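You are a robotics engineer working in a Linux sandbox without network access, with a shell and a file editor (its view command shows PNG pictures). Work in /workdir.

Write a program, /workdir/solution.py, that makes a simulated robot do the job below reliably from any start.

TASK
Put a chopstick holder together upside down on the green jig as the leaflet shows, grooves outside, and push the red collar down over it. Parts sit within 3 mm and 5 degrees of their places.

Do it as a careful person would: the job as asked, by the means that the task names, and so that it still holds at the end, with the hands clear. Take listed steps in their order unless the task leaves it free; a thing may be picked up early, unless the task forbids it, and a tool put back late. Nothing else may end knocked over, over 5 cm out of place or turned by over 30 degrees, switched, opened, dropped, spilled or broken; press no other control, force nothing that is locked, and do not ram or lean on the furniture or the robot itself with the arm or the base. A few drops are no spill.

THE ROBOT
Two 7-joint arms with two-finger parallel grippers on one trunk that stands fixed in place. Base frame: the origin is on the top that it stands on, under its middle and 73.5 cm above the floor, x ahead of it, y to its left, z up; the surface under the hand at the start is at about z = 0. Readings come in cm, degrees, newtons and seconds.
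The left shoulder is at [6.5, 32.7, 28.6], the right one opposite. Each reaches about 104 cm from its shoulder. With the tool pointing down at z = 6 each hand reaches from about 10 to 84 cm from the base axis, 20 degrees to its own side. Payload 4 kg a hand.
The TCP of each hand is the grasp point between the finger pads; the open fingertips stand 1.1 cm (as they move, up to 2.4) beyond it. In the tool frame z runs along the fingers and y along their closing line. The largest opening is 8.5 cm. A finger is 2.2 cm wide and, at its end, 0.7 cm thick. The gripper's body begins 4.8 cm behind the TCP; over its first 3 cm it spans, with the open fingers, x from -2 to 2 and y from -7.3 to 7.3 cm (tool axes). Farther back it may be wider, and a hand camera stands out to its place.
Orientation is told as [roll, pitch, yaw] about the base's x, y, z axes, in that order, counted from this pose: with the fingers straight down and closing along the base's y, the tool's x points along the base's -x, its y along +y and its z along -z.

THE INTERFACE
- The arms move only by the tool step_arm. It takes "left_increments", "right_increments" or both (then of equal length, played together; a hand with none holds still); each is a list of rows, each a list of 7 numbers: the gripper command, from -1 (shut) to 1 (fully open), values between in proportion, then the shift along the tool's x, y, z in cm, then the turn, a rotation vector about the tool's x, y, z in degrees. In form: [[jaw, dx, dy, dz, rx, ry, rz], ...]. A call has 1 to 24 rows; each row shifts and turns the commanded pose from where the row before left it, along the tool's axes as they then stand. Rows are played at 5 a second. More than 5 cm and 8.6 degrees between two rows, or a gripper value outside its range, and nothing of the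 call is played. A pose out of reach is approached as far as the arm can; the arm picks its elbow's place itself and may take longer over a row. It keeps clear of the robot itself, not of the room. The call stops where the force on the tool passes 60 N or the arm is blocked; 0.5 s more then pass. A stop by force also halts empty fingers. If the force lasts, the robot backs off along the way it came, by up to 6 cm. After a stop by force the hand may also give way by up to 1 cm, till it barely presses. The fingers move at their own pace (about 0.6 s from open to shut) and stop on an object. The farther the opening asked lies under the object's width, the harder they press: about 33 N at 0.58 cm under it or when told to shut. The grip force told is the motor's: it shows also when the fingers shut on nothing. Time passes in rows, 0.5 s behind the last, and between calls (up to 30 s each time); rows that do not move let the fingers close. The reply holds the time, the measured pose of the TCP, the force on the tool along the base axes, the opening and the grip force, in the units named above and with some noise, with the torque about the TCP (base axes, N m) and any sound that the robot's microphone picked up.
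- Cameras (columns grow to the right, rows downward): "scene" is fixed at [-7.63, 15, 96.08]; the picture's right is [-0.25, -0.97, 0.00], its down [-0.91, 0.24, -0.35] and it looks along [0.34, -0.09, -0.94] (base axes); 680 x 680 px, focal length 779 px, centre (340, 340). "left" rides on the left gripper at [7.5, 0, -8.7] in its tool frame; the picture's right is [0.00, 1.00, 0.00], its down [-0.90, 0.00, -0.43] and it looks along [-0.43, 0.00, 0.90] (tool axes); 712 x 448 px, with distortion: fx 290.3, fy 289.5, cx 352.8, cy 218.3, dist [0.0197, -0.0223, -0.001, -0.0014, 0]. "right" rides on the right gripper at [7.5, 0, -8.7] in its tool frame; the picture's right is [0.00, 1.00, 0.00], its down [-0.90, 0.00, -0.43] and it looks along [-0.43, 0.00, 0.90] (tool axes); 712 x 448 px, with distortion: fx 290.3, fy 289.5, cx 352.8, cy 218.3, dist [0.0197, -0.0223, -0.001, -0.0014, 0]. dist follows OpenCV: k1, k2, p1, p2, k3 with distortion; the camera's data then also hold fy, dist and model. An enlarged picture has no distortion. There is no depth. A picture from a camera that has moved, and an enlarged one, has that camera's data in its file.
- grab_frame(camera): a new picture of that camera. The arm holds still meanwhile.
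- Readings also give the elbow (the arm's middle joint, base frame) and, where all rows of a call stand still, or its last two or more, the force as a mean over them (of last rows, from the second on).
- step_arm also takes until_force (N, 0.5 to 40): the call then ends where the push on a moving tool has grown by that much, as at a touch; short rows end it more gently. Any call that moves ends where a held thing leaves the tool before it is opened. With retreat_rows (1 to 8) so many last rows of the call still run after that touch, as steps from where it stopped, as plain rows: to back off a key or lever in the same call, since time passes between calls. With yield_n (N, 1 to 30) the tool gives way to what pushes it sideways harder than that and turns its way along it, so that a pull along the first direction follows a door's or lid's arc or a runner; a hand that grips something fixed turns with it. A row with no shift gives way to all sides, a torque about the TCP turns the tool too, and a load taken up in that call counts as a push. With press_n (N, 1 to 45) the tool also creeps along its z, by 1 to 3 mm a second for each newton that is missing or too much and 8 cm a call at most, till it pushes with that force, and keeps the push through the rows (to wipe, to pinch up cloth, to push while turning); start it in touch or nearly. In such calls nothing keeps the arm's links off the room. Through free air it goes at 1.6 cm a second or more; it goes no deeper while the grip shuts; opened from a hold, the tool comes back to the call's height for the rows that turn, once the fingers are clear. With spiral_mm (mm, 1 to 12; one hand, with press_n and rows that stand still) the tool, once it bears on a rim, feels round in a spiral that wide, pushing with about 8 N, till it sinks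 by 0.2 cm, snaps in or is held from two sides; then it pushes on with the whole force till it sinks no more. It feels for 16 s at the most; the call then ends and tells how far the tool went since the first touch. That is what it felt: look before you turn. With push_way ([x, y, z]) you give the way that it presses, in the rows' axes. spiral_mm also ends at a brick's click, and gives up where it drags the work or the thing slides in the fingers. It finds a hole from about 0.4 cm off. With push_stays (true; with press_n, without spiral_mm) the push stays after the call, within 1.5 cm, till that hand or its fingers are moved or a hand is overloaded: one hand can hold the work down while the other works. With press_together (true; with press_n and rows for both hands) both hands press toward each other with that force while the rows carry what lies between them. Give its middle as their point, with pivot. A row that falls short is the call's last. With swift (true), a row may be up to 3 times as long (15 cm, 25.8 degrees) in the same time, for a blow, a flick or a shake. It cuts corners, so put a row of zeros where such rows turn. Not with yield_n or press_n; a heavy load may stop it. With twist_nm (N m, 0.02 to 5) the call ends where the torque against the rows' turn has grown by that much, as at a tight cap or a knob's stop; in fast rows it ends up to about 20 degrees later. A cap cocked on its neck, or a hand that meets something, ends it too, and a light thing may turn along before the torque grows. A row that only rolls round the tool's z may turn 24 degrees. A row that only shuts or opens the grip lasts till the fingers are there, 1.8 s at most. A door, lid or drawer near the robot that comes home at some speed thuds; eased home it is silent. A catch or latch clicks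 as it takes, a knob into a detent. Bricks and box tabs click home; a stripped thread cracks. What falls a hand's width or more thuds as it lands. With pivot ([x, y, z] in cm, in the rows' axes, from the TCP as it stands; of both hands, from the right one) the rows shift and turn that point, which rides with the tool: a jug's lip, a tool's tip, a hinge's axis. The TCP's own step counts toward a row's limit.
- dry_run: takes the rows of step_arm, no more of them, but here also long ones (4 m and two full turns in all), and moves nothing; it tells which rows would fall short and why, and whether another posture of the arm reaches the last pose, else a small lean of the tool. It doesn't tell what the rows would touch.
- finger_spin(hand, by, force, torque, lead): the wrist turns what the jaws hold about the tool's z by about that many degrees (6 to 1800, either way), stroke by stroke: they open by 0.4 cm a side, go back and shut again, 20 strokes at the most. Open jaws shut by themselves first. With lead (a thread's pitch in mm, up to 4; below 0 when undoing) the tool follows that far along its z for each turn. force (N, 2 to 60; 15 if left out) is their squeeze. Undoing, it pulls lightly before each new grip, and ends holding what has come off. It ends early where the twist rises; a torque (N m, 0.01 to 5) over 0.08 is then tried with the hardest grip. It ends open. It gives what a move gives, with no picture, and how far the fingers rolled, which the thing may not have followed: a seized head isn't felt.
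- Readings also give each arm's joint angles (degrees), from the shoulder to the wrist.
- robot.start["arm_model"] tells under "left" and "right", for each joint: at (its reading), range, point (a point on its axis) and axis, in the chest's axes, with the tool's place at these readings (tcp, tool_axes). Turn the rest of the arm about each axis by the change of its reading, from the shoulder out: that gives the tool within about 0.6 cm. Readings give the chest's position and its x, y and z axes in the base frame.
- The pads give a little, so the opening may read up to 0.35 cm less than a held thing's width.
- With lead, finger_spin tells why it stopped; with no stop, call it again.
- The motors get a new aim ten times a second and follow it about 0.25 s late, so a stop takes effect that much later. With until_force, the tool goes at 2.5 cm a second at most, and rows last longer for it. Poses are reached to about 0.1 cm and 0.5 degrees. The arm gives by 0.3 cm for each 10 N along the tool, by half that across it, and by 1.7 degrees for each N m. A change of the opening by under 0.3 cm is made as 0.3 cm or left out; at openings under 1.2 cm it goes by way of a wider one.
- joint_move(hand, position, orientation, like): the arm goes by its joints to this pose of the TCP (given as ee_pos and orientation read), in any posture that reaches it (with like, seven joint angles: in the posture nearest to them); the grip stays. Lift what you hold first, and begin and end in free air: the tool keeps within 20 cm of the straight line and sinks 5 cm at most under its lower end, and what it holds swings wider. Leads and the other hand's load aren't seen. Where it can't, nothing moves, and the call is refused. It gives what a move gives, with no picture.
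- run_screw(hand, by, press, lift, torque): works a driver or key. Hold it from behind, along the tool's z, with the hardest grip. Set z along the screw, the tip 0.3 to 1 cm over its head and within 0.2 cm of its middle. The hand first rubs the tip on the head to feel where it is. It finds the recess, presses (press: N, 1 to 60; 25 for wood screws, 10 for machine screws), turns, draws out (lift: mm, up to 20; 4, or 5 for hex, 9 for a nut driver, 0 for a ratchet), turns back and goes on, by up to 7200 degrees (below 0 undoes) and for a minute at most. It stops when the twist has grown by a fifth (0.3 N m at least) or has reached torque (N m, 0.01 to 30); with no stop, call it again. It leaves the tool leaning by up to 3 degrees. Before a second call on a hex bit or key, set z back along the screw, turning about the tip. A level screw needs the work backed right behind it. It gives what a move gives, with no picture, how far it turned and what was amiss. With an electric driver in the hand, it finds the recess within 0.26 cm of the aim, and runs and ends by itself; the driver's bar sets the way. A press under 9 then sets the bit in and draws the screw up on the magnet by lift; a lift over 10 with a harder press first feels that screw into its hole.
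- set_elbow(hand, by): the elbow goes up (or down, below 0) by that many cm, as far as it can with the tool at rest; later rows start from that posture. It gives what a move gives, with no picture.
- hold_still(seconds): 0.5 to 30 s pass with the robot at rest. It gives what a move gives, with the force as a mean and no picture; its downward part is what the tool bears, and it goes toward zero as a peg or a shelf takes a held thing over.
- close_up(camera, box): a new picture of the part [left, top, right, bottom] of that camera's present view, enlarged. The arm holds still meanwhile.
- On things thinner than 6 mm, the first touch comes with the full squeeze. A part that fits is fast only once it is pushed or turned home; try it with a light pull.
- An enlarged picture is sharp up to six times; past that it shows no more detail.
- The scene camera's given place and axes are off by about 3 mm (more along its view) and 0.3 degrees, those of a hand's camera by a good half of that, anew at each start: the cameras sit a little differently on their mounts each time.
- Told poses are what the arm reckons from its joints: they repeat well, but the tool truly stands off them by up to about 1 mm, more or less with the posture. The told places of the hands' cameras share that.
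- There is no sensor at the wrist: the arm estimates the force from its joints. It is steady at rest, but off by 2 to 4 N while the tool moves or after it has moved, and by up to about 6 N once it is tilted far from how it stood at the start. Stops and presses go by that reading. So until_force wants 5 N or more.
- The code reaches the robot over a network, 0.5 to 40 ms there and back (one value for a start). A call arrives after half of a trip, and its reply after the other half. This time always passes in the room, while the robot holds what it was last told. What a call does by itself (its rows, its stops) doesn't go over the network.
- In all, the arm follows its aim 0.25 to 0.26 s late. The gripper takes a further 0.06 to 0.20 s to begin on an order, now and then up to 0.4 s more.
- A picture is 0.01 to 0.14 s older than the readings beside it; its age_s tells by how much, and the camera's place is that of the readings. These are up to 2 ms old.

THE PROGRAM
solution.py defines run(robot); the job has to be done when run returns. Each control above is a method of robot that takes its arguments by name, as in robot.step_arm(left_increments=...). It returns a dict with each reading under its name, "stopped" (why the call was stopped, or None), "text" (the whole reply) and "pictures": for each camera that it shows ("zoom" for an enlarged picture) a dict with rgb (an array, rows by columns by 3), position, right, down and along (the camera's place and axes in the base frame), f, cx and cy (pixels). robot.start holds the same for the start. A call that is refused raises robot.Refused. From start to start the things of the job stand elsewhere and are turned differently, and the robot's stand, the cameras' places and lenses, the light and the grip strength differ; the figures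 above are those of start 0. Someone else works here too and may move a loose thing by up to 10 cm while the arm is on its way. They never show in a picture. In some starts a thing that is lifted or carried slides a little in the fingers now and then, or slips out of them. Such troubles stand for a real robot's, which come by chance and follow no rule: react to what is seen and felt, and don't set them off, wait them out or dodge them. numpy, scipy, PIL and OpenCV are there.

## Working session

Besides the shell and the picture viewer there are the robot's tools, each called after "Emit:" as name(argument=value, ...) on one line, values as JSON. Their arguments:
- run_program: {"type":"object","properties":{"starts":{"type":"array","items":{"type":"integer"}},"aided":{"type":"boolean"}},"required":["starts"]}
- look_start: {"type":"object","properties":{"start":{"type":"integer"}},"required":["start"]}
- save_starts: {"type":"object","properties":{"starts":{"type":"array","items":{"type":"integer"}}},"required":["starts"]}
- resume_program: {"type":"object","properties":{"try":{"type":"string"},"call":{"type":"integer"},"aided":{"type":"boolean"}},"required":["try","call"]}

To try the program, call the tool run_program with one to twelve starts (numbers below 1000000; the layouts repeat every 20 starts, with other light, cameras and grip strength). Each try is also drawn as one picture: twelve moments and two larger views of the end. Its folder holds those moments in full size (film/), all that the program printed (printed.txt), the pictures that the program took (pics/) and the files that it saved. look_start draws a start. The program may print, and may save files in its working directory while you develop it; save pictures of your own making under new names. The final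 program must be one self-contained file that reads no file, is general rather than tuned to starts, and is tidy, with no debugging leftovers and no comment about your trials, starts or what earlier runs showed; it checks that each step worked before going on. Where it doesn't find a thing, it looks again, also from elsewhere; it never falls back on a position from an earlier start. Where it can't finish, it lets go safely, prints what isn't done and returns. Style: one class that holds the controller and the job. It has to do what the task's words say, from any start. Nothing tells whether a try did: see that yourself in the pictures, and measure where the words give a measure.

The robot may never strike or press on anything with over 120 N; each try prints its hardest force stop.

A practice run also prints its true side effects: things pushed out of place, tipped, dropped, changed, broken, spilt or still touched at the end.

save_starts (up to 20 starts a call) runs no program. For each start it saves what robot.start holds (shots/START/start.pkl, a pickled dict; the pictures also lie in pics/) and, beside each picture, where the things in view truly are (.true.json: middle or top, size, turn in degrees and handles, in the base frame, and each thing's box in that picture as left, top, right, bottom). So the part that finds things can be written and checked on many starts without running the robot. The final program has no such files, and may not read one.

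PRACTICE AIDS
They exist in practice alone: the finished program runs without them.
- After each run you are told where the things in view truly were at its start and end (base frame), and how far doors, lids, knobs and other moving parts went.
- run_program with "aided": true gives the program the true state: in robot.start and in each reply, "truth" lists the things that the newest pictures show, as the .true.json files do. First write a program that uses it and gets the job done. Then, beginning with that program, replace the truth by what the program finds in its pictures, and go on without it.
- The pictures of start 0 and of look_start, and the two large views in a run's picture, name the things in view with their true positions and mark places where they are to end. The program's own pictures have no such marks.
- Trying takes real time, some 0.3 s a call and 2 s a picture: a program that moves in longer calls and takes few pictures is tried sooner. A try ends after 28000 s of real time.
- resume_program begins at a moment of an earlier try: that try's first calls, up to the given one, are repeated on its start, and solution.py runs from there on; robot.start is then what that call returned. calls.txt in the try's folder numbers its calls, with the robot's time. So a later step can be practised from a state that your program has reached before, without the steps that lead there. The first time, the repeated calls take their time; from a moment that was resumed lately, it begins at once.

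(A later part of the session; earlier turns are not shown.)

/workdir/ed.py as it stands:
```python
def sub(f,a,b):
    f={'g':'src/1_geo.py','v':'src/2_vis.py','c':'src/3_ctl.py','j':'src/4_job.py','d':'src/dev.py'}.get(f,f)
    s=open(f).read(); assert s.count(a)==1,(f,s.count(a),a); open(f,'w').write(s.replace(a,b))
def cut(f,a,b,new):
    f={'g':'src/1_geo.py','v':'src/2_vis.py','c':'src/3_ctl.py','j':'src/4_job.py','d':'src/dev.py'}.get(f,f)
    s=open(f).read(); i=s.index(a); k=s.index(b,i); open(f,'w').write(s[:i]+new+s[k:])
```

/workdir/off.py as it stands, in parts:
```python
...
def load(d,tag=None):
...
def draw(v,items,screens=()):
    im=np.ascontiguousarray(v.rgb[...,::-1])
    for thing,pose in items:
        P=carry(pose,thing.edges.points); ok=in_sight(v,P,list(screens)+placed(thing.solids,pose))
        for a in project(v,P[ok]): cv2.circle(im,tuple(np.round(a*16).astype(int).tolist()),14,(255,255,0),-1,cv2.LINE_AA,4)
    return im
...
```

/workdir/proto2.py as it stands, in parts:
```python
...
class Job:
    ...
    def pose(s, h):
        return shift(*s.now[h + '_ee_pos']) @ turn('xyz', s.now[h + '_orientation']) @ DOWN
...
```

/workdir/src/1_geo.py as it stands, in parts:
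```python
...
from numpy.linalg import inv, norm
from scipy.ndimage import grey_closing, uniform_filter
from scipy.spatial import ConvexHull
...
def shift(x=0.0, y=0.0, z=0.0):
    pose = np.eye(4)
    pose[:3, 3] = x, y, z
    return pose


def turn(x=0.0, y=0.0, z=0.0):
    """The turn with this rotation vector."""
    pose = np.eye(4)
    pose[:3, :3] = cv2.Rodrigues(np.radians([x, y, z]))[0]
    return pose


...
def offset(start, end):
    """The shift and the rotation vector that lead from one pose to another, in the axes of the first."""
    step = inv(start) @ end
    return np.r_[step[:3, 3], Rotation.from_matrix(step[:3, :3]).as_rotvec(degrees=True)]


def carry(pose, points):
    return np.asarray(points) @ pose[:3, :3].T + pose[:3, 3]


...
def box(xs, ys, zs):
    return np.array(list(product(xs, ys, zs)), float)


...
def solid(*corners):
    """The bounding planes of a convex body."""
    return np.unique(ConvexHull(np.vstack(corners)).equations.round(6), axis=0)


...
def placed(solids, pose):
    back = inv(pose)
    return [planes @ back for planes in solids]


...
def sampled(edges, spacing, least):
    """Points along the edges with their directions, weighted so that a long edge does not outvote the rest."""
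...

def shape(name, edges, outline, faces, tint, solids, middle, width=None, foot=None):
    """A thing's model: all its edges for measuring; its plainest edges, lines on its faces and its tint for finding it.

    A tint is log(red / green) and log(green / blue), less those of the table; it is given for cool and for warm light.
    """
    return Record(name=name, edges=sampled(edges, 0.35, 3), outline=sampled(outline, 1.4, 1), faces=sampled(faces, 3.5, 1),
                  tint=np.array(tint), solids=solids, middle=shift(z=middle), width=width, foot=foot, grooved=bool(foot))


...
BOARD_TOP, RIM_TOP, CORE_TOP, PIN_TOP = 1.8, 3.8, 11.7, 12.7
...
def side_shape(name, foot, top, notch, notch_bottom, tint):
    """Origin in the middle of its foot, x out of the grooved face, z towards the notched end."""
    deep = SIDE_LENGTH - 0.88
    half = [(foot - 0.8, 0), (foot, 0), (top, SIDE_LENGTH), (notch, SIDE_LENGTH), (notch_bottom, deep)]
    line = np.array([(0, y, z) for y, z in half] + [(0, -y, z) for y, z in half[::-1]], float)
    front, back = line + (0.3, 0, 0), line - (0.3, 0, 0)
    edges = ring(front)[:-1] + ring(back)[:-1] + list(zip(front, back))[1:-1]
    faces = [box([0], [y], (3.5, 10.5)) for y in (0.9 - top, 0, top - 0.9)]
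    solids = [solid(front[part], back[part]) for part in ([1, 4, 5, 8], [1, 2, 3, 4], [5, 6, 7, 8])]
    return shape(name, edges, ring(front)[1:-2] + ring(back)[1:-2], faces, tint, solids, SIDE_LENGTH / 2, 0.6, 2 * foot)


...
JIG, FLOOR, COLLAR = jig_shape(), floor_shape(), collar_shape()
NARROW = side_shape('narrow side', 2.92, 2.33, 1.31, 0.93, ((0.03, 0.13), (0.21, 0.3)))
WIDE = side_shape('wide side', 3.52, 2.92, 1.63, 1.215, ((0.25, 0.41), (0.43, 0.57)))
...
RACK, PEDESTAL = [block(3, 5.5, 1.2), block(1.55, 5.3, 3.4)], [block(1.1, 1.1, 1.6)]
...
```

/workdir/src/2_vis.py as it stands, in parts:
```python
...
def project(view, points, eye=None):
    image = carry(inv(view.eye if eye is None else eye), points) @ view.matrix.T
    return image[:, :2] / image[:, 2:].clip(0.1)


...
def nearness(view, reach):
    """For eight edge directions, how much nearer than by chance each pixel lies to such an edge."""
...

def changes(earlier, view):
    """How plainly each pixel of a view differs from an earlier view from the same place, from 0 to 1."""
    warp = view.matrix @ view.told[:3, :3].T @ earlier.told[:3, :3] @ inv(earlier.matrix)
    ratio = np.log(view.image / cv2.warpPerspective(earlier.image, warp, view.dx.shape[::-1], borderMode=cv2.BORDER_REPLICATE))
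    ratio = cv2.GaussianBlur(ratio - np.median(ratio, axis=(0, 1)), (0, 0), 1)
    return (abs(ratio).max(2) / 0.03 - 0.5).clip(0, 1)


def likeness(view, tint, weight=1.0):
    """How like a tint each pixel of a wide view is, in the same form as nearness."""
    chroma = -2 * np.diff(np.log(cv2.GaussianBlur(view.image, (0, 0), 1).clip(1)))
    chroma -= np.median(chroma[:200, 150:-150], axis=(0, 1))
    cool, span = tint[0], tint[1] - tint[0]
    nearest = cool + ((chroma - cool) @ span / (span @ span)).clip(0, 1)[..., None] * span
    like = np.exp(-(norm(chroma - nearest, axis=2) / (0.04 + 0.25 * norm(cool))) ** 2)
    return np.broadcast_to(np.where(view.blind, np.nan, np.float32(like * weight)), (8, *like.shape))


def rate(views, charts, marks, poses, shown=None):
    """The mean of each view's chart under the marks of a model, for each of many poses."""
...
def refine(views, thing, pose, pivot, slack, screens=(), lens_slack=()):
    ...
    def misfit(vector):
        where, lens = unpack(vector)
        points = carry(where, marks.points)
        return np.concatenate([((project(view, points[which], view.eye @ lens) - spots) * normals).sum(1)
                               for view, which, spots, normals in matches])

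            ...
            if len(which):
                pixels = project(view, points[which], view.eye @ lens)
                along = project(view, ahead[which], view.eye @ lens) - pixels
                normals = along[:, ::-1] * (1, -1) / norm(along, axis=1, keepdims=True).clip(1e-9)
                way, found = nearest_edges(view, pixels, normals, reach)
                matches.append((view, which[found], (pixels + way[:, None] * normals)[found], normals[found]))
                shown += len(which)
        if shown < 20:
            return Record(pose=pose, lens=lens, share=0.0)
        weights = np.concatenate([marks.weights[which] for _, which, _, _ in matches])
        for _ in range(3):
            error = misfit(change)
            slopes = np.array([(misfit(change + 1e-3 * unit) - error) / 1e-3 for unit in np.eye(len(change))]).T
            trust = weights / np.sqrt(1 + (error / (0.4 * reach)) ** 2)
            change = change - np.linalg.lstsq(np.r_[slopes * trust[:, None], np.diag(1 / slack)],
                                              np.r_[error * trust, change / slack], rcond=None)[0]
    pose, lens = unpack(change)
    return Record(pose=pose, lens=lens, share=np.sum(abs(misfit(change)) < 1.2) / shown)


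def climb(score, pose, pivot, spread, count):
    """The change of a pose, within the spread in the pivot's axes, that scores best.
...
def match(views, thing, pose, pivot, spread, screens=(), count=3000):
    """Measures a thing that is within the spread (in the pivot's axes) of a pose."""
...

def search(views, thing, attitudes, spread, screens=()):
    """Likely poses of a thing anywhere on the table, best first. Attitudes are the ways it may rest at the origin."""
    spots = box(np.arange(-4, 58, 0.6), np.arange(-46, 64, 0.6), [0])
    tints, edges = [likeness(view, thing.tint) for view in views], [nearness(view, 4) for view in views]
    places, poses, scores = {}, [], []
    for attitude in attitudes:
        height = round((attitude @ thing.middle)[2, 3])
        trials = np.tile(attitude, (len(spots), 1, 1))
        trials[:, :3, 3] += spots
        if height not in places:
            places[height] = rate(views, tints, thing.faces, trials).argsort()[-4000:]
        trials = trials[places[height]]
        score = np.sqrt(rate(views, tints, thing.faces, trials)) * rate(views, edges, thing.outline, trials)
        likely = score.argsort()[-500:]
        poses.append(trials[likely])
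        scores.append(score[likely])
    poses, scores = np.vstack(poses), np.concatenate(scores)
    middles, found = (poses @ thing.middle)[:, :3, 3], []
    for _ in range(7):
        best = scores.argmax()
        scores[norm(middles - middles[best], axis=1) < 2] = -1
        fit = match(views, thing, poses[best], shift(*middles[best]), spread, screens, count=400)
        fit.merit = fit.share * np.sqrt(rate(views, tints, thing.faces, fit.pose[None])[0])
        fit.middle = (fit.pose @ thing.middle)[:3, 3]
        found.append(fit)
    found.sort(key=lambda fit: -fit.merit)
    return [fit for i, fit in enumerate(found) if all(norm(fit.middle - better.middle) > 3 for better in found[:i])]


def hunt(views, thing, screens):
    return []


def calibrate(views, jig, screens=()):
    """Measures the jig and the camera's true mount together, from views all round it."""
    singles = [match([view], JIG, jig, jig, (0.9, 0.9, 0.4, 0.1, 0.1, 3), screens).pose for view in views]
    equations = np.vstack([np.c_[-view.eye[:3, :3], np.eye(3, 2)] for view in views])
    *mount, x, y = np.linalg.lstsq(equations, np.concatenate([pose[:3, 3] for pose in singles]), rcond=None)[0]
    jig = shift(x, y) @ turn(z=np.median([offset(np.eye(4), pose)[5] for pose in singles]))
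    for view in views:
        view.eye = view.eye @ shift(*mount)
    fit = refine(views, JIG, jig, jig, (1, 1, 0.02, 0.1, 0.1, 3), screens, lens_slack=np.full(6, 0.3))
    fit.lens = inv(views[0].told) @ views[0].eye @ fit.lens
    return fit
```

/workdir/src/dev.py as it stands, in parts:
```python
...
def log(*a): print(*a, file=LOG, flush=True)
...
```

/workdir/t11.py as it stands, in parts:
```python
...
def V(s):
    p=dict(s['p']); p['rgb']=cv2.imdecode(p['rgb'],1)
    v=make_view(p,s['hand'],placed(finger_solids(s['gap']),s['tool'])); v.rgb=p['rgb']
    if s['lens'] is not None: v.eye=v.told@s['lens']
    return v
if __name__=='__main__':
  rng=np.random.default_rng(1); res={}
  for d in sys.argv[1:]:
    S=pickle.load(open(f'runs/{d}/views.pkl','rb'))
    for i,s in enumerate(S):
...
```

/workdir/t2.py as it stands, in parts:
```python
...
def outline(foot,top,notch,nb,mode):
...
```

Emit:
run_program(starts=[2,8,9,11,13,14,15,18], aided=true)

```text
start 2: the program ran to its end; ended at 363 s after 170 calls; force stops 0; side effects: none; picture: runs/019_start2/film.png
truly, at the start (base frame, cm): wide side middle [34.0, 38.0, 7.1], turned -90.0 degrees; narrow side middle [34.0, 48.5, 7.1], turned -90.0 degrees; wide side middle [34.0, 4.0, 7.1], turned -90.0 degrees; narrow side middle [34.0, -6.5, 7.1], turned -90.0 degrees; square floor middle [22.0, 40.0, 1.9], turned -70.0 degrees; red collar middle [12.5, -0.8, 0.8], turned 103.0 degrees; leaflet middle [56.8, 27.9, 13.3], turned -95.0 degrees; glue bottle middle [60.0, -23.0, 8.8], turned -105.0 degrees; g clamp middle [59.0, 68.0, 1.3], turned -70.0 degrees
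truly, at the end (base frame, cm): wide side middle [34.0, 38.0, 7.1], turned -90.0 degrees; narrow side middle [33.0, 48.6, 8.7], turned -90.0 degrees; wide side middle [34.0, 5.0, 7.1], turned -90.0 degrees; narrow side middle [42.2, 1.5, 0.9], turned -43.0 degrees; square floor middle [30.0, 21.0, 12.0], turned -92.0 degrees; red collar middle [12.5, -0.8, 0.8], turned 103.0 degrees
[]

start 8: the program ran to its end; ended at 414 s after 177 calls; force stops 0; side effects: none; picture: runs/019_start8/film.png
truly, at the start (base frame, cm): wide side middle [39.0, 23.0, 7.1], turned -90.0 degrees; narrow side middle [39.0, 33.5, 7.1], turned -90.0 degrees; wide side middle [39.0, -11.0, 7.1], turned -90.0 degrees; narrow side middle [39.0, -21.5, 7.1], turned -90.0 degrees; square floor middle [27.0, 25.0, 1.9], turned -70.0 degrees; red collar middle [24.0, -27.1, 0.8], turned 46.0 degrees; g clamp middle [64.0, 53.0, 1.3], turned -70.0 degrees; leaflet middle [55.3, 11.8, 13.3], turned -93.0 degrees
truly, at the end (base frame, cm): wide side middle [39.0, 23.0, 7.1], turned -90.0 degrees; narrow side middle [25.3, 15.9, 1.2], turned -15.0 degrees; wide side middle [41.0, -0.2, 3.6], turned 138.0 degrees; narrow side middle [34.8, 2.9, 9.7], turned 1.0 degrees; square floor middle [35.0, 6.1, 12.0], turned 180.0 degrees; red collar middle [24.0, -27.1, 0.8], turned 46.0 degrees; leaflet middle [55.3, 11.8, 13.3], turned -93.0 degrees
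[]

start 9: the program ran to its end; ended at 402 s after 172 calls; force stops 0; side effects: none; picture: runs/019_start9/film.png
truly, at the start (base frame, cm): wide side middle [39.0, 23.0, 7.1], turned -90.0 degrees; narrow side middle [39.0, 33.5, 7.1], turned -90.0 degrees; wide side middle [39.0, -11.0, 7.1], turned -90.0 degrees; narrow side middle [39.0, -21.5, 7.1], turned -90.0 degrees; square floor middle [27.0, 25.0, 1.9], turned -70.0 degrees; red collar middle [15.8, -2.0, 0.8], turned -63.0 degrees; leaflet middle [59.5, 16.8, 13.3], turned -94.0 degrees
truly, at the end (base frame, cm): wide side middle [39.0, 23.0, 7.1], turned -90.0 degrees; narrow side middle [32.3, 21.3, 0.3], turned 5.0 degrees; wide side middle [39.0, -7.4, 4.7], turned -92.0 degrees; narrow side middle [45.9, -21.6, 2.0], turned -90.0 degrees; square floor middle [35.0, 6.0, 12.0], turned -91.0 degrees; red collar middle [15.8, -2.0, 0.8], turned -63.0 degrees; leaflet middle [59.5, 16.8, 13.3], turned -94.0 degrees
[]

start 11: the program ran to its end; ended at 400 s after 175 calls; force stops 0; side effects: none; picture: runs/019_start11/film.png
truly, at the start (base frame, cm): wide side middle [39.0, 13.0, 7.1], turned -90.0 degrees; narrow side middle [39.0, 23.5, 7.1], turned -90.0 degrees; wide side middle [39.0, -21.0, 7.1], turned -90.0 degrees; narrow side middle [39.0, -31.5, 7.1], turned -90.0 degrees; square floor middle [27.0, 15.0, 1.9], turned -70.0 degrees; red collar middle [12.1, -18.0, 0.8], turned -126.0 degrees; leaflet middle [59.1, -5.8, 13.3], turned -87.0 degrees
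truly, at the end (base frame, cm): wide side middle [39.0, 13.0, 7.1], turned -90.0 degrees; narrow side middle [44.0, -6.3, 2.6], turned -87.0 degrees; wide side middle [32.4, -25.6, 0.3], turned 3.0 degrees; narrow side middle [36.0, -8.7, 7.3], turned -1.0 degrees; square floor middle [34.9, -3.9, 12.0], turned 178.0 degrees; red collar middle [12.1, -18.0, 0.8], turned -126.0 degrees
[]

start 13: the program ran to its end; ended at 364 s after 171 calls; force stops 0; side effects: none; picture: runs/019_start13/film.png
truly, at the start (base frame, cm): wide side middle [34.0, 23.0, 7.1], turned -90.0 degrees; narrow side middle [34.0, 33.5, 7.1], turned -90.0 degrees; wide side middle [34.0, -11.0, 7.1], turned -90.0 degrees; narrow side middle [34.0, -21.5, 7.1], turned -90.0 degrees; square floor middle [22.0, 25.0, 1.9], turned -70.0 degrees; red collar middle [21.6, -11.4, 0.8], turned -163.0 degrees; leaflet middle [55.0, -0.6, 13.3], turned -94.0 degrees
truly, at the end (base frame, cm): wide side middle [34.0, 23.0, 7.1], turned -90.0 degrees; narrow side middle [34.0, 32.7, 7.1], turned -90.0 degrees; wide side middle [34.0, -10.9, 7.1], turned -90.0 degrees; narrow side middle [41.0, 2.8, 0.3], turned 176.0 degrees; square floor middle [30.0, 6.0, 12.0], turned 180.0 degrees; red collar middle [21.6, -11.4, 0.8], turned -163.0 degrees; leaflet middle [55.0, -0.6, 13.3], turned -94.0 degrees
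[]

start 14: the program ran to its end; ended at 374 s after 176 calls; force stops 0; side effects: none; picture: runs/019_start14/film.png
truly, at the start (base frame, cm): wide side middle [29.0, 23.0, 7.1], turned -90.0 degrees; narrow side middle [29.0, 33.5, 7.1], turned -90.0 degrees; wide side middle [29.0, -11.0, 7.1], turned -90.0 degrees; narrow side middle [29.0, -21.5, 7.1], turned -90.0 degrees; square floor middle [17.0, 25.0, 1.9], turned -70.0 degrees; red collar middle [17.9, -13.6, 0.8], turned 75.0 degrees; leaflet middle [53.5, 17.1, 13.3], turned -95.0 degrees; g clamp middle [54.0, 53.0, 1.3], turned -70.0 degrees
truly, at the end (base frame, cm): wide side middle [29.0, 23.0, 7.1], turned -90.0 degrees; narrow side middle [27.9, 33.5, 8.7], turned -90.0 degrees; wide side middle [35.3, 3.5, 1.3], turned -3.0 degrees; narrow side middle [17.7, -8.7, 4.2], turned -134.0 degrees; square floor middle [24.9, 6.0, 12.0], turned -179.0 degrees; red collar middle [17.9, -13.6, 0.8], turned 75.0 degrees; leaflet middle [53.5, 17.1, 13.3], turned -95.0 degrees
[]

start 15: the program ran to its end; ended at 406 s after 172 calls; force stops 0; side effects: none; picture: runs/019_start15/film.png
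truly, at the start (base frame, cm): wide side middle [39.0, 23.0, 7.1], turned -90.0 degrees; narrow side middle [39.0, 33.5, 7.1], turned -90.0 degrees; wide side middle [39.0, -11.0, 7.1], turned -90.0 degrees; narrow side middle [39.0, -21.5, 7.1], turned -90.0 degrees; square floor middle [27.0, 25.0, 1.9], turned -70.0 degrees; red collar middle [27.8, -13.4, 0.8], turned 111.0 degrees; g clamp middle [64.0, 53.0, 1.3], turned -70.0 degrees; leaflet middle [56.4, 10.0, 13.3], turned -98.0 degrees
truly, at the end (base frame, cm): wide side middle [39.0, 23.0, 7.1], turned -90.0 degrees; narrow side middle [40.6, 33.3, 8.8], turned -90.0 degrees; wide side middle [43.8, -11.0, 6.4], turned -90.0 degrees; narrow side middle [59.3, -41.4, 2.6], turned 130.0 degrees; square floor middle [35.0, 6.0, 12.0], turned -180.0 degrees; red collar middle [27.8, -13.4, 0.8], turned 111.0 degrees; leaflet middle [56.4, 10.0, 13.3], turned -98.0 degrees
[]

start 18: the program ran to its end; ended at 377 s after 170 calls; force stops 0; side effects: none; picture: runs/019_start18/film.png
truly, at the start (base frame, cm): wide side middle [39.0, 33.0, 7.1], turned -90.0 degrees; narrow side middle [39.0, 43.5, 7.1], turned -90.0 degrees; wide side middle [39.0, -1.0, 7.1], turned -90.0 degrees; narrow side middle [39.0, -11.5, 7.1], turned -90.0 degrees; square floor middle [27.0, 35.0, 1.9], turned -70.0 degrees; red collar middle [14.0, -5.5, 0.8], turned 113.0 degrees; leaflet middle [60.7, 21.9, 13.3], turned -100.0 degrees
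truly, at the end (base frame, cm): wide side middle [39.0, 33.0, 7.1], turned -90.0 degrees; narrow side middle [35.0, 19.1, 9.7], turned -180.0 degrees; wide side middle [29.9, -4.4, 0.3], turned -4.0 degrees; narrow side middle [39.0, -21.3, 3.3], turned 90.0 degrees; square floor middle [35.0, 16.0, 12.0], turned -180.0 degrees; red collar middle [14.0, -5.5, 0.8], turned 113.0 degrees
[]
```

```bash
cd /workdir && python3 - <<'E'
from ed import *
cut('v',"def hunt(views","def calibrate(views",'''def hunt(views, thing, screens):
    """Likely poses of a thing that may have fallen any way up, from where its tint has newly appeared."""
    tints, edges = [likeness(view, thing.tint, view.changed) for view in views], [nearness(view, 7) for view in views]
    axes = np.arange(-4, 64), np.arange(-46, 64), np.arange(0.3, 11)
    spots = np.tile(np.eye(4), (np.prod([len(axis) for axis in axes]), 1, 1))
    spots[:, :3, 3] = box(*axes)
    votes = rate(views, tints, POINT, spots) ** 3
    votes = uniform_filter(votes.reshape([len(axis) for axis in axes]), 3, mode='constant').ravel()

    def score(poses):
        lowest = (poses[:, 2, :3] @ thing.outline.points.T).min(1) + poses[:, 2, 3]
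        return rate(views, tints, thing.skin, poses) * (0.3 + rate(views, edges, thing.outline, poses)) * (lowest > -0.6)

    found = []
    for _ in range(5):
        spot = spots[votes.argmax()]
        centre = spot @ climb(score, spot @ inv(thing.middle), spot, (4, 4, 3, 110, 110, 110), 15000)
        fits = [match(views, thing, centre @ turn(x=angle) @ inv(thing.middle), centre, (0.8, 0.8, 0.8, 8, 8, 8), screens, 800)
                for angle in (0, 180) if thing.grooved or (centre @ turn(x=angle))[2, 2] > 0]
        found.append(max(fits, key=lambda fit: fit.share))
        found[-1].tint = rate(views, tints, thing.skin, found[-1].pose[None])[0]
        found[-1].merit = found[-1].share * np.sqrt(found[-1].tint)
        found[-1].middle = (found[-1].pose @ thing.middle)[:3, 3]
        votes[cdist(spots[:, :3, 3], [spot[:3, 3], *carry(found[-1].pose, thing.skin.points)]).min(1) < 2.5] = 0
    return found


''')
sub('g',"                  tint=np.array(tint), solids","                  skin=sampled(skin or faces, 2, 1), tint=np.array(tint), solids")
sub('g',"width=None, foot=None):","width=None, foot=None, skin=None):")
sub('g',"SIDE_LENGTH / 2, 0.6, 2 * foot)","SIDE_LENGTH / 2, 0.6, 2 * foot,\n                 [box([0], [y], (0, 11.6)) for y in (0.6 - top, 0, top - 0.6)])")
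sub('g',"def shape(name","POINT = sampled([box([0], [0], (-0.1, 0.1))], 1, 1)\n\n\ndef shape(name")
E
cat > t19.py <<'E'
from t11 import *
def setup(d,last=None):
    S=pickle.load(open(f'runs/{d}/views.pkl','rb'))
    idx=[i for i,s in enumerate(S) if s['tag']=='survey']; runs=np.split(idx,np.flatnonzero(np.diff(idx)>1)+1)
    first=[V(S[i]) for i in runs[0]]; rr=runs[-1 if last is None else last][:8]; views=[V(S[i]) for i in rr]
    for v in views:
        for f in first:
            if f.hand==v.hand and norm(offset(f.told,v.told))<2: v.changed=changes(f,v)
    T={}
    for i in rr:
        for t in S[i]['truth']: T[t['name'],tuple(np.round(t['centre']))]=t
    J=S[rr[-1]]['jig']
    scr=placed(JIG.solids,J)+[solid(carry(J@shift(4,y),b)) for y in (17,-17,27.5,-27.5) for b in RACK]
    return views,list(T.values()),J,scr
if __name__=='__main__':
  for d in sys.argv[1:]:
    views,T,J,scr=setup(d); print(d,len(views))
    for th in NARROW,WIDE:
        t0=time.time(); F=hunt(views,th,scr); dt=time.time()-t0
        C=[t for t in T if t['name']==th.name]; used=set()
        for t in C:
            c=np.array(t['centre']); r=c-J[:3,3]
            if abs(r[0]-4)<.3 and abs(r[2]-7.1)<.15: used|={i for i,f in enumerate(F) if norm(f.middle-c)<1}; continue
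            i=int(np.argmin([norm(f.middle-c) for f in F])); f=F[i]; e=norm(f.middle-c)
            if e<1: used.add(i)
            print('  ',th.name[0],r.round(1),t['tilt'],f'#{i} err {e:.2f} tilt {np.degrees(np.arccos(f.pose[2,2])):.0f} share {f.share:.2f} tint {f.tint:.2f}','MISS'*int(e>.6))
        print('     false',[f'{f.share:.2f}/{f.tint:.2f}' for i,f in enumerate(F) if i not in used and f.merit>.25],f'{dt:.0f}s')
E
(python3 t19.py 019_start{2,8,9,11} > v/1.txt 2>&1 &  python3 t19.py 019_start{13,14,15,18} > v/2.txt 2>&1; wait; cat v/1.txt v/2.txt)
```

```text
019_start2 8
   n [ 3.  27.5  8.7] 10 #3 err 16.65 tilt 116 share 0.55 tint 0.28 MISS
   n [ 12.2 -19.6   0.9] 94 #0 err 0.10 tilt 94 share 0.86 tint 0.82 
     false ['0.85/0.82', '0.86/0.82', '0.55/0.28', '0.61/0.44'] 12s
     false ['0.54/0.32'] 12s
019_start8 8
   n [-9.7  9.9  1.2] 91 #1 err 0.12 tilt 91 share 0.82 tint 0.67 
   n [-0.2 -3.1  9.7] 10 #0 err 0.08 tilt 9 share 0.85 tint 0.69 
     false ['0.64/0.75', '0.64/0.63', '0.42/0.59'] 15s
   w [ 6.  -6.2  3.6] 70 #3 err 0.12 tilt 69 share 0.84 tint 0.67 
     false ['0.84/0.67', '0.84/0.67', '0.84/0.67', '0.84/0.67'] 11s
019_start9 8
   n [-2.7 15.3  0.3] 90 #1 err 0.23 tilt 90 share 0.90 tint 0.79 
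   n [ 10.9 -27.6   2. ] 107 #4 err 0.29 tilt 107 share 0.84 tint 0.80 
     false ['0.90/0.79', '0.83/0.80', '0.89/0.79'] 11s
   w [  4.  -13.4   4.7] 90 #1 err 1.61 tilt 116 share 0.69 tint 0.48 MISS
     false ['0.72/0.65', '0.69/0.48', '0.73/0.64', '0.80/0.49', '0.72/0.54'] 12s
019_start11 8
   n [ 9.  -2.2  2.6] 112 #0 err 0.17 tilt 113 share 0.83 tint 0.81 
   n [ 1.  -4.6  7.3] 23 #1 err 0.15 tilt 23 share 0.87 tint 0.66 
     false ['0.84/0.81', '0.58/0.67', '0.54/0.28'] 11s
   w [ -2.6 -21.5   0.3] 90 #4 err 0.23 tilt 90 share 0.93 tint 0.88 
     false ['0.93/0.88', '0.94/0.88', '0.93/0.88', '0.94/0.88'] 11s
019_start13 8
   n [10.9 -3.3  0.3] 90 #0 err 0.36 tilt 91 share 0.74 tint 0.68 
     false ['0.74/0.68', '0.59/0.50', '0.74/0.68'] 12s
     false ['0.69/0.33', '0.59/0.21'] 12s
019_start14 8
   n [ 3.  27.5  8.7] 12 #4 err 0.15 tilt 12 share 0.86 tint 0.81 
   n [ -7.2 -14.7   4.2] 93 #0 err 14.80 tilt 98 share 0.66 tint 0.23 MISS
     false ['0.66/0.23', '0.68/0.32', '0.57/0.32', '0.67/0.27'] 12s
   w [10.4 -2.5  1.3] 91 #0 err 0.23 tilt 91 share 0.89 tint 0.90 
     false ['0.87/0.90', '0.88/0.90', '0.88/0.90', '0.84/0.90'] 12s
019_start15 8
   n [ 5.6 27.4  8.8] 17 #3 err 0.15 tilt 17 share 0.85 tint 0.84 
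   n [ 24.3 -47.3   2.6] 93 #4 err 54.04 tilt 43 share 0.40 tint 0.56 MISS
     false ['0.85/0.84', '0.47/0.71', '0.53/0.25', '0.40/0.56'] 12s
   w [  8.8 -16.9   6.4] 59 #1 err 0.20 tilt 59 share 0.94 tint 0.89 
     false ['0.94/0.89', '0.93/0.89', '0.93/0.89', '0.93/0.89'] 10s
019_start18 8
   n [0.1 3.1 9.7] 11 #3 err 0.25 tilt 10 share 0.79 tint 0.65 
   n [  4.1 -37.3   3.3] 100 #0 err 0.22 tilt 99 share 0.77 tint 0.87 
     false ['0.63/0.64', '0.70/0.86', '0.51/0.31'] 12s
   w [ -5.  -20.4   0.3] 90 #3 err 0.14 tilt 90 share 0.85 tint 0.89 
     false ['0.84/0.89', '0.84/0.89', '0.84/0.89', '0.84/0.89'] 12s
```

```bash
cd /workdir && cat > t20.py <<'E'
from t19 import *
ims=[]
for d,th in (('019_start9',WIDE),('019_start14',NARROW)):
    views,T,J,scr=setup(d); F=hunt(views,th,scr); f=max(F,key=lambda f:f.merit)
    c=np.array([t['centre'] for t in T if t['name']==th.name and t['tilt']>60][0])
    for v in views[::2]:
        im=draw(v,[(th,f.pose)],scr); p=project(v,c[None])[0].astype(int); x,y=np.clip(p-(70,55),0,(572,338))
        ch=np.uint8(255*np.nan_to_num(likeness(v,th.tint,v.changed)[0]))[...,None].repeat(3,2)
        ims.append(np.vstack([cv2.resize(a[y:y+110,x:x+140],(350,275),interpolation=cv2.INTER_CUBIC) for a in (im,ch)]))
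cv2.imwrite('v/a.png',np.vstack([np.hstack(ims[:4]),np.hstack(ims[4:])]))
E
python3 t20.py
```

```text
(no output)
```

View /workdir/v/a.png

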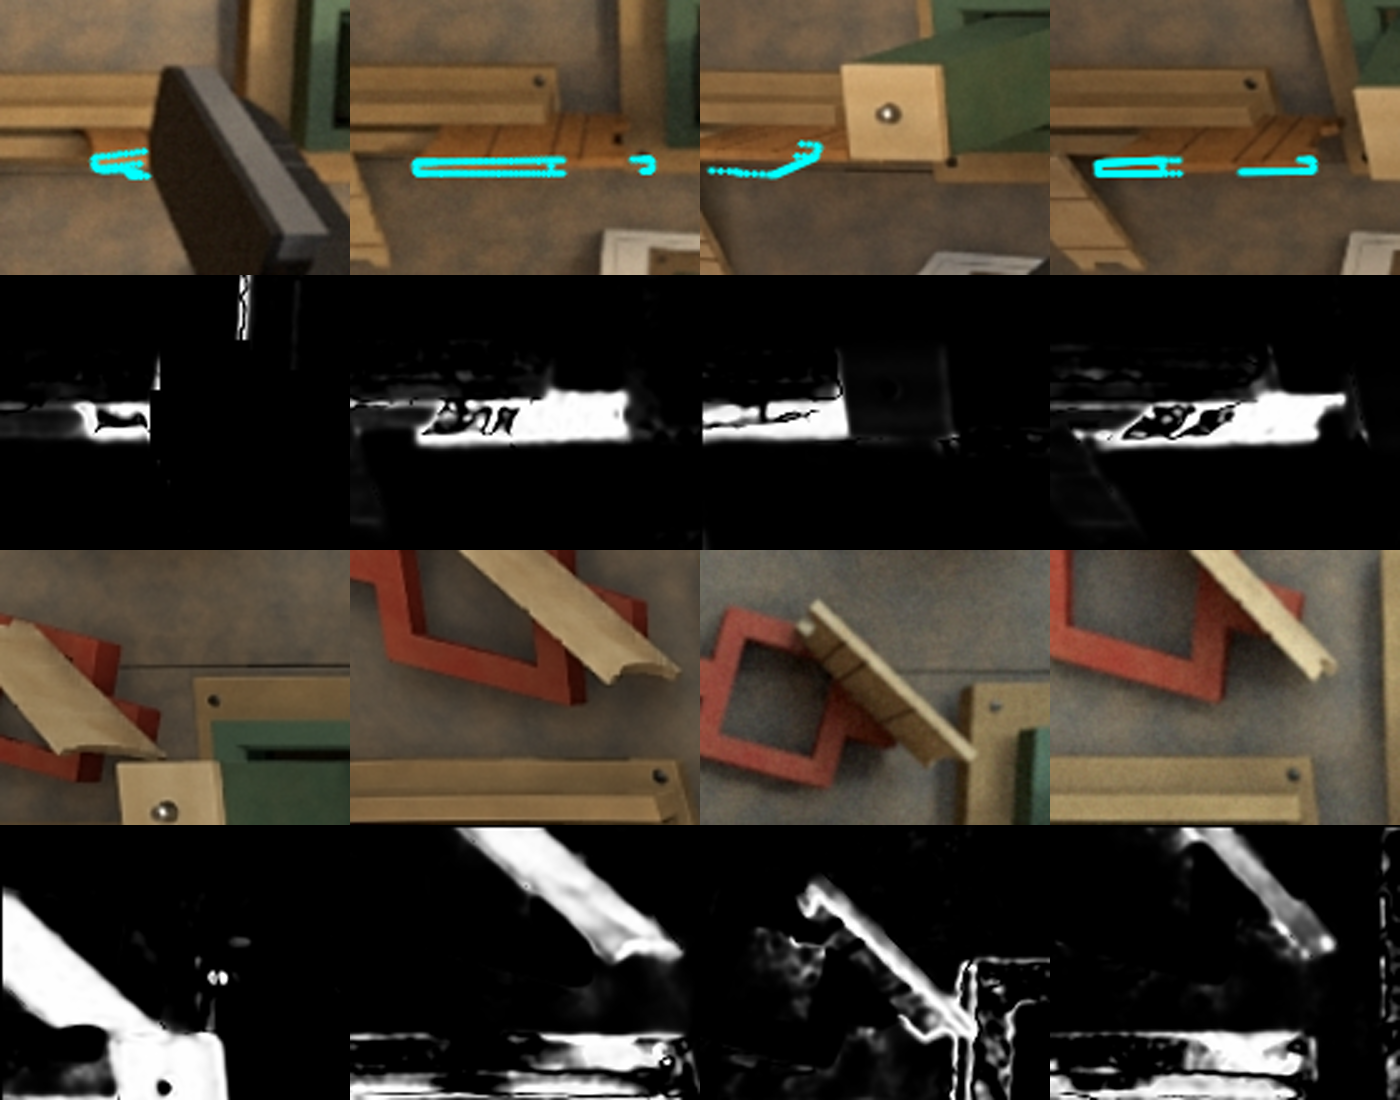

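```bash
cd /workdir && python3 - <<'E'
from ed import *
cut('v',"def changes(earlier","def likeness",'''def changes(earlier, view):
    """How plainly each pixel of a view differs from an earlier view from the same place, from a quarter up to one."""
    warp = view.matrix @ view.told[:3, :3].T @ earlier.told[:3, :3] @ inv(earlier.matrix)
    ratio = np.log(view.image / cv2.warpPerspective(earlier.image, warp, view.dx.shape[::-1], borderMode=cv2.BORDER_REPLICATE))
    ratio = cv2.GaussianBlur(ratio - np.median(ratio, axis=(0, 1)), (0, 0), 1)
    return grey_closing(grey_opening(abs(ratio).max(2) / 0.03 - 0.5, 3), 7).clip(0.25, 1)


''')
sub('g',"grey_closing, uniform_filter","grey_closing, grey_opening, uniform_filter")
cut('v',"def hunt(views","def calibrate(views",'''def hunt(views, thing, screens, known):
    """Likely poses of a thing that may have fallen any way up, from where its tint shows apart from the known things."""
    tints, edges = [], [nearness(view, 7) for view in views]
    for view in views:
        weight = np.ones_like(view.dx) * view.changed
        for points in known:
            cv2.fillConvexPoly(weight, cv2.convexHull(np.int32(project(view, points))), 0.25)
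        tints.append(likeness(view, thing.tint, weight))
    axes = np.arange(-4, 64), np.arange(-46, 64), np.arange(0.3, 11)
    spots = np.tile(np.eye(4), (np.prod([len(axis) for axis in axes]), 1, 1))
    spots[:, :3, 3] = box(*axes)
    votes = rate(views, tints, POINT, spots) ** 3
    votes = uniform_filter(votes.reshape([len(axis) for axis in axes]), 3, mode='constant').ravel()

    def score(poses):
        lowest = (poses[:, 2, :3] @ thing.outline.points.T).min(1) + poses[:, 2, 3]
        return rate(views, tints, thing.skin, poses) ** PW * (BASE + rate(views, edges, thing.outline, poses)) * (lowest > -0.6)

    found = []
    while len(found) < 16 and not any(fit.merit > 0.68 for fit in found):
        spot = spots[votes.argmax()]
        centre = spot @ climb(score, spot @ inv(thing.middle), spot, (4, 4, 3, 110, 110, 110), 15000)
        for pose in [centre @ turn(x=angle) @ inv(thing.middle) for angle in (0, 180)]:
            if thing.grooved or pose[2, 2] > 0:
                found.append(rated(match(views, thing, pose, centre, SPR, screens, 800), views, tints, thing))
        votes[cdist(spots[:, :3, 3], [spot[:3, 3], *carry(pose, thing.skin.points)]).min(1) < 2.5] = 0
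    return found

PW,BASE,SPR=1,.3,(0.8, 0.8, 0.8, 8, 8, 8)
''')
sub('v','''        fit = match(views, thing, poses[best], shift(*middles[best]), spread, screens, count=400)
        fit.merit = fit.share * np.sqrt(rate(views, tints, thing.faces, fit.pose[None])[0])
        fit.middle = (fit.pose @ thing.middle)[:3, 3]
        found.append(fit)
''','''        found.append(rated(match(views, thing, poses[best], shift(*middles[best]), spread, screens, 400), views, tints, thing))
''')
sub('v',"def search(views",'''def rated(fit, views, tints, thing):
    """A fit with its middle and its merit, which counts both edges and tint."""
    fit.merit = fit.share * np.sqrt(rate(views, tints, thing.faces, fit.pose[None])[0])
    fit.middle = (fit.pose @ thing.middle)[:3, 3]
    return fit


def search(views''')
E
cat > t21.py <<'E'
from t19 import *
import off
def truepose(views,th,c,scr,cache={}):
    pass
if __name__=='__main__':
  exec(sys.argv[1],vars(off)); bad=0;n=0;tries=0
  for d in sys.argv[2:]:
    views,T,J,scr=setup(d)
    for th in NARROW,WIDE:
        C=[t for t in T if t['name']==th.name]
        for t in C:
            c=np.array(t['centre']); r=c-J[:3,3]
            if abs(r[0]-4)<.3 and abs(r[2]-7.1)<.15 or r[1]<-45: continue
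            known=[carry(J@shift(z=CORE_TOP),FLOOR.edges.points)]
            for o in C:
                if o is not t:
                    oc=np.array(o['centre'])
                    known.append(oc+(box((-.6,.6),(-3.5,3.5),(-6,6)) if o['tilt']<20 else box((-4.5,4.5),(-4.5,4.5),(-1,2))))
            F=hunt(views,th,scr,known); F.sort(key=lambda f:-f.merit)
            G=[f for f in F if all(norm(f.middle-o['centre'])>1 for o in C if o is not t)] or F
            f=G[0]; e=norm(f.middle-c); n+=1; tries+=len(F)/2
            if e>.6 or f.merit<.55: bad+=e>.6; print(d[4:],th.name[0],r.round(1),t['tilt'],f'n{len(F)//2} err {e:.2f} tilt {np.degrees(np.arccos(f.pose[2,2])):.0f} share {f.share:.2f} merit {f.merit:.2f}','MISS'*int(e>.6),'(other)'*(G[0] is not F[0]))
  print(sys.argv[1],'bad',bad,'of',n,'tries',tries/n)
E
D="019_start2 019_start8 019_start9 019_start11 019_start13 019_start14 019_start15 019_start18 018_start0 018_start1 018_start3 018_start4 018_start5 018_start7 018_start10"
export OMP_NUM_THREADS=1 OPENBLAS_NUM_THREADS=1
(python3 t21.py "PW=1" $D > v/1.txt 2>&1 &  python3 t21.py "PW=.5;BASE=.15;SPR=(1.2,1.2,1.2,15,15,15)" $D > v/2.txt 2>&1; wait; cat v/1.txt v/2.txt)
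```

```text
start8 n [-9.7  9.9  1.2] 91 n2 err 40.43 tilt 94 share 0.81 merit 0.75 MISS 
start8 n [-0.2 -3.1  9.7] 10 n8 err 21.40 tilt 106 share 0.68 merit 0.61 MISS 
start9 w [  4.  -13.4   4.7] 90 n8 err 1.53 tilt 77 share 0.69 merit 0.63 MISS 
start11 n [ 1.  -4.6  7.3] 23 n8 err 23.78 tilt 98 share 0.68 merit 0.56 MISS 
start14 n [ -7.2 -14.7   4.2] 93 n8 err 18.65 tilt 110 share 0.61 merit 0.41 MISS 
start18 n [0.1 3.1 9.7] 11 n8 err 30.41 tilt 87 share 0.61 merit 0.57 MISS 
start0 n [  4.1 -37.2   3.3] 100 n8 err 18.62 tilt 106 share 0.67 merit 0.60 MISS 
start0 w [ 4.2 10.5  5.8] 79 n4 err 55.00 tilt 130 share 0.95 merit 0.81 MISS 
start0 w [ -0.9 -15.8   3.2] 93 n2 err 81.82 tilt 130 share 0.95 merit 0.81 MISS 
start10 n [-0.1 -3.2  9.7] 10 n4 err 25.77 tilt 89 share 0.82 merit 0.71 MISS 
PW=1 bad 10 of 37 tries 2.918918918918919
start8 n [-9.7  9.9  1.2] 91 n6 err 40.28 tilt 81 share 0.78 merit 0.70 MISS 
start8 n [-0.2 -3.1  9.7] 10 n8 err 26.48 tilt 91 share 0.62 merit 0.57 MISS 
start9 w [  4.  -13.4   4.7] 90 n8 err 1.93 tilt 102 share 0.64 merit 0.60 MISS 
start11 n [ 1.  -4.6  7.3] 23 n8 err 23.46 tilt 81 share 0.63 merit 0.59 MISS 
start14 n [ -7.2 -14.7   4.2] 93 n8 err 14.68 tilt 39 share 0.59 merit 0.39 MISS 
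start18 n [0.1 3.1 9.7] 11 n8 err 23.52 tilt 105 share 0.66 merit 0.58 MISS 
start0 n [  4.1 -37.2   3.3] 100 n8 err 21.99 tilt 94 share 0.79 merit 0.67 MISS 
start0 w [ 4.2 10.5  5.8] 79 n8 err 58.67 tilt 98 share 0.95 merit 0.58 MISS 
start0 w [ -0.9 -15.8   3.2] 93 n7 err 79.92 tilt 119 share 0.90 merit 0.85 MISS 
start4 w [ 4.1 -9.5  5.9] 77 n8 err 1.37 tilt 68 share 0.72 merit 0.56 MISS 
start10 n [-0.1 -3.2  9.7] 10 n8 err 25.16 tilt 108 share 0.66 merit 0.59 MISS 
PW=.5;BASE=.15;SPR=(1.2,1.2,1.2,15,15,15) bad 11 of 37 tries 3.810810810810811
```

```bash
cd /workdir && python3 - <<'E'
from ed import *
sub('v',"3), 7).clip(0.25, 1)","3), 7).clip(LOW, 1)")
sub('v',"project(view, points))), 0.25)","project(view, points))), LOW)")
sub('v',"PW,BASE,SPR=1,.3,","LOW,PW,BASE,SPR=0,1,.3,")
sub('v',"            return Record(pose=pose, lens=lens, share=0.0)","            return Record(pose=pose, lens=lens, share=0.0, seen=0.0)")
sub('v',"    return Record(pose=pose, lens=lens, share=np.sum(abs(misfit(change)) < 1.2) / shown)","    return Record(pose=pose, lens=lens, share=np.sum(abs(misfit(change)) < 1.2) / shown, seen=shown / len(points) / len(views))")
sub('v',"    fit.merit = fit.share * np.sqrt(rate(views, tints, thing.faces, fit.pose[None])[0])","    fit.merit = fit.share * np.sqrt(rate(views, tints, thing.faces, fit.pose[None])[0]) * min(1, fit.seen / 0.25)")
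sub('t21.py',"known=[carry(J@shift(z=CORE_TOP),FLOOR.edges.points)]","known=[]")
sub('t21.py',"n+=1; tries","n+=1; SEEN.append(round(f.seen,2)); tries")
sub('t21.py',"bad=0;","bad=0;SEEN=[];")
sub('t21.py',"tries/n)","tries/n,sorted(SEEN)[:12])")
sub('t21.py',"merit {f.merit:.2f}","merit {f.merit:.2f} seen {f.seen:.2f}")
E
D="019_start2 019_start8 019_start9 019_start11 019_start13 019_start14 019_start15 019_start18 018_start0 018_start1 018_start3 018_start4 018_start5 018_start7 018_start10"
export OMP_NUM_THREADS=1 OPENBLAS_NUM_THREADS=1
(python3 t21.py "LOW=0" $D > v/1.txt 2>&1 &  python3 t21.py "LOW=.15" $D > v/2.txt 2>&1; wait; cat v/1.txt v/2.txt)
```

```text
start9 w [  4.  -13.4   4.7] 90 n8 err 4.59 tilt 124 share 0.73 merit 0.61 seen 0.41 MISS 
start14 n [ -7.2 -14.7   4.2] 93 n8 err 14.32 tilt 73 share 0.60 merit 0.41 seen 0.58 MISS 
start0 n [  4.1 -37.2   3.3] 100 n8 err 58.80 tilt 85 share 0.66 merit 0.60 seen 0.45 MISS 
start10 n [-0.1 -3.2  9.7] 10 n8 err 17.27 tilt 88 share 0.73 merit 0.65 seen 0.44 MISS 
LOW=0 bad 4 of 37 tries 3.054054054054054 [0.37, 0.4, 0.4, 0.41, 0.44, 0.44, 0.44, 0.45, 0.45, 0.46, 0.48, 0.48]
start8 n [-9.7  9.9  1.2] 91 n2 err 40.52 tilt 93 share 0.76 merit 0.69 seen 0.33 MISS 
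start9 w [  4.  -13.4   4.7] 90 n8 err 4.59 tilt 124 share 0.73 merit 0.61 seen 0.41 MISS 
start14 n [ -7.2 -14.7   4.2] 93 n8 err 32.79 tilt 136 share 0.58 merit 0.41 seen 0.31 MISS 
start0 n [  4.1 -37.2   3.3] 100 n8 err 18.62 tilt 106 share 0.67 merit 0.60 seen 0.45 MISS 
start10 n [-0.1 -3.2  9.7] 10 n8 err 17.27 tilt 88 share 0.73 merit 0.65 seen 0.44 MISS 
LOW=.15 bad 5 of 37 tries 2.891891891891892 [0.31, 0.33, 0.37, 0.4, 0.4, 0.41, 0.44, 0.44, 0.44, 0.45, 0.45, 0.45]
```

```bash
cd /workdir && python3 - <<'E'
from ed import *
sub('v',"rate(views, tints, thing.skin, poses) ** PW *","rate(views, tints, thing.skin, poses).clip(0, PW) *")
sub('v',"fit.seen / 0.25","fit.seen / 0.36")
E
cat > t22.py <<'E'
from t19 import *
import off
views,T,J,scr=setup('019_start9'); t=[t for t in T if 'wide' in t['name'] and t['tilt']>60][0]; c=np.array(t['centre'])
tints=[likeness(v,WIDE.tint,v.changed) for v in views]; edges=[nearness(v,7) for v in views]
for a in (90,-90):
    pose=shift(*c)@turn(x=a)@inv(WIDE.middle); f=rated(match(views,WIDE,pose,shift(*c),(.5,.5,.5,5,5,5),scr),views,tints,WIDE)
    print(f.share,f.merit,f.seen,f.middle-c,rate(views,tints,WIDE.skin,f.pose[None]),rate(views,edges,WIDE.outline,f.pose[None]))
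for off.PW,off.BASE in (1,.3),(.6,.3),(.5,.1):
  print(off.PW,[(round(float(norm(f.middle-c)),1),round(float(f.merit),2),round(float(rate(views,tints,WIDE.skin,f.pose[None])[0]),2),round(float(rate(views,edges,WIDE.outline,f.pose[None])[0]),2)) for f in hunt(views,WIDE,scr,[])][:10])
E
python3 t22.py
```

```text
0.7547169811320755 0.6516274017748205 0.37149532710280375 [ 0.22 -0.2  -0.26] [0.69] [0.24]
0.8798151001540832 0.750230412026439 0.379088785046729 [ 0.16  0.06 -0.34] [0.65] [0.24]
1 [(1.8, 0.57, 0.56, 0.38), (1.8, 0.58, 0.5, 0.38), (1.6, 0.6, 0.57, 0.38), (2.0, 0.55, 0.52, 0.36), (2.0, 0.56, 0.53, 0.36), (1.8, 0.55, 0.55, 0.38), (4.6, 0.61, 0.67, 0.39), (3.7, 0.54, 0.63, 0.35), (1.7, 0.53, 0.51, 0.39), (2.7, 0.43, 0.51, 0.32)]
0.6 [(1.6, 0.6, 0.56, 0.38), (1.7, 0.57, 0.51, 0.35), (1.7, 0.56, 0.55, 0.37), (1.9, 0.55, 0.48, 0.38), (1.6, 0.48, 0.5, 0.38), (1.6, 0.5, 0.52, 0.37), (1.6, 0.61, 0.57, 0.39), (2.2, 0.57, 0.79, 0.3), (1.7, 0.56, 0.56, 0.38), (2.1, 0.57, 0.54, 0.37)]
0.5 [(1.7, 0.55, 0.54, 0.37), (1.8, 0.55, 0.49, 0.35), (1.6, 0.58, 0.54, 0.39), (1.6, 0.59, 0.51, 0.37), (2.9, 0.53, 0.55, 0.36), (3.0, 0.55, 0.58, 0.33), (4.6, 0.6, 0.67, 0.39), (2.6, 0.51, 0.53, 0.35), (1.8, 0.56, 0.55, 0.38), (2.0, 0.55, 0.46, 0.38)]
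```

```bash
cd /workdir && python3 - <<'E'
from ed import *
sub('v',"rate(views, tints, thing.skin, poses).clip(0, PW) *","rate(views, tints, thing.skin, poses) ** PW *")
sub('v',"    tints, edges = [], [nearness(view, 7) for view in views]\n","    tints, edges = [], []\n")
sub('v',"        tints.append(likeness(view, thing.tint, weight))\n","        tints.append(likeness(view, thing.tint, weight))\n        edges.append(nearness(view, 7) * np.float16(cv2.dilate(np.nan_to_num(tints[-1][0]), np.ones((DIL, DIL)))))\n")
sub('v',"LOW,PW,BASE,SPR=0,","DIL,LOW,PW,BASE,SPR=7,0,")
E
D="019_start2 019_start8 019_start9 019_start11 019_start13 019_start14 019_start15 019_start18 018_start0 018_start1 018_start3 018_start4 018_start5 018_start7 018_start10"
export OMP_NUM_THREADS=1 OPENBLAS_NUM_THREADS=1
(python3 t21.py "PW=1" $D > v/1.txt 2>&1 &  python3 t21.py "PW=2;DIL=5" $D > v/2.txt 2>&1; wait; cat v/1.txt v/2.txt)
```

```text
start9 w [  4.  -13.4   4.7] 90 n8 err 4.61 tilt 124 share 0.73 merit 0.61 seen 0.41 MISS 
start11 n [ 9.  -2.2  2.6] 112 n8 err 29.56 tilt 127 share 0.65 merit 0.51 seen 0.43 MISS 
start14 n [ -7.2 -14.7   4.2] 93 n8 err 17.03 tilt 94 share 0.69 merit 0.40 seen 0.52 MISS 
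start0 n [  4.1 -37.2   3.3] 100 n2 err 18.62 tilt 95 share 0.75 merit 0.68 seen 0.61 MISS 
start10 n [-0.1 -3.2  9.7] 10 n1 err 17.77 tilt 93 share 0.78 merit 0.69 seen 0.43 MISS 
PW=1 bad 5 of 37 tries 2.8378378378378377 [0.37, 0.4, 0.4, 0.41, 0.43, 0.43, 0.44, 0.44, 0.45, 0.45, 0.48, 0.48]
start9 w [  4.  -13.4   4.7] 90 n8 err 4.58 tilt 124 share 0.73 merit 0.61 seen 0.41 MISS 
start11 n [ 9.  -2.2  2.6] 112 n8 err 24.66 tilt 76 share 0.59 merit 0.55 seen 0.40 MISS 
start14 n [ -7.2 -14.7   4.2] 93 n8 err 16.20 tilt 97 share 0.66 merit 0.41 seen 0.52 MISS 
start18 n [0.1 3.1 9.7] 11 n8 err 25.38 tilt 83 share 0.65 merit 0.59 seen 0.38 MISS 
start0 n [  4.1 -37.2   3.3] 100 n8 err 18.59 tilt 95 share 0.75 merit 0.68 seen 0.62 MISS 
start0 w [ -0.9 -15.8   3.2] 93 n8 err 1.37 tilt 62 share 0.60 merit 0.51 seen 0.75 MISS 
start10 n [-0.1 -3.2  9.7] 10 n8 err 25.49 tilt 79 share 0.74 merit 0.65 seen 0.47 MISS 
PW=2;DIL=5 bad 7 of 37 tries 3.135135135135135 [0.37, 0.38, 0.4, 0.4, 0.4, 0.41, 0.44, 0.44, 0.45, 0.46, 0.47, 0.48]
```

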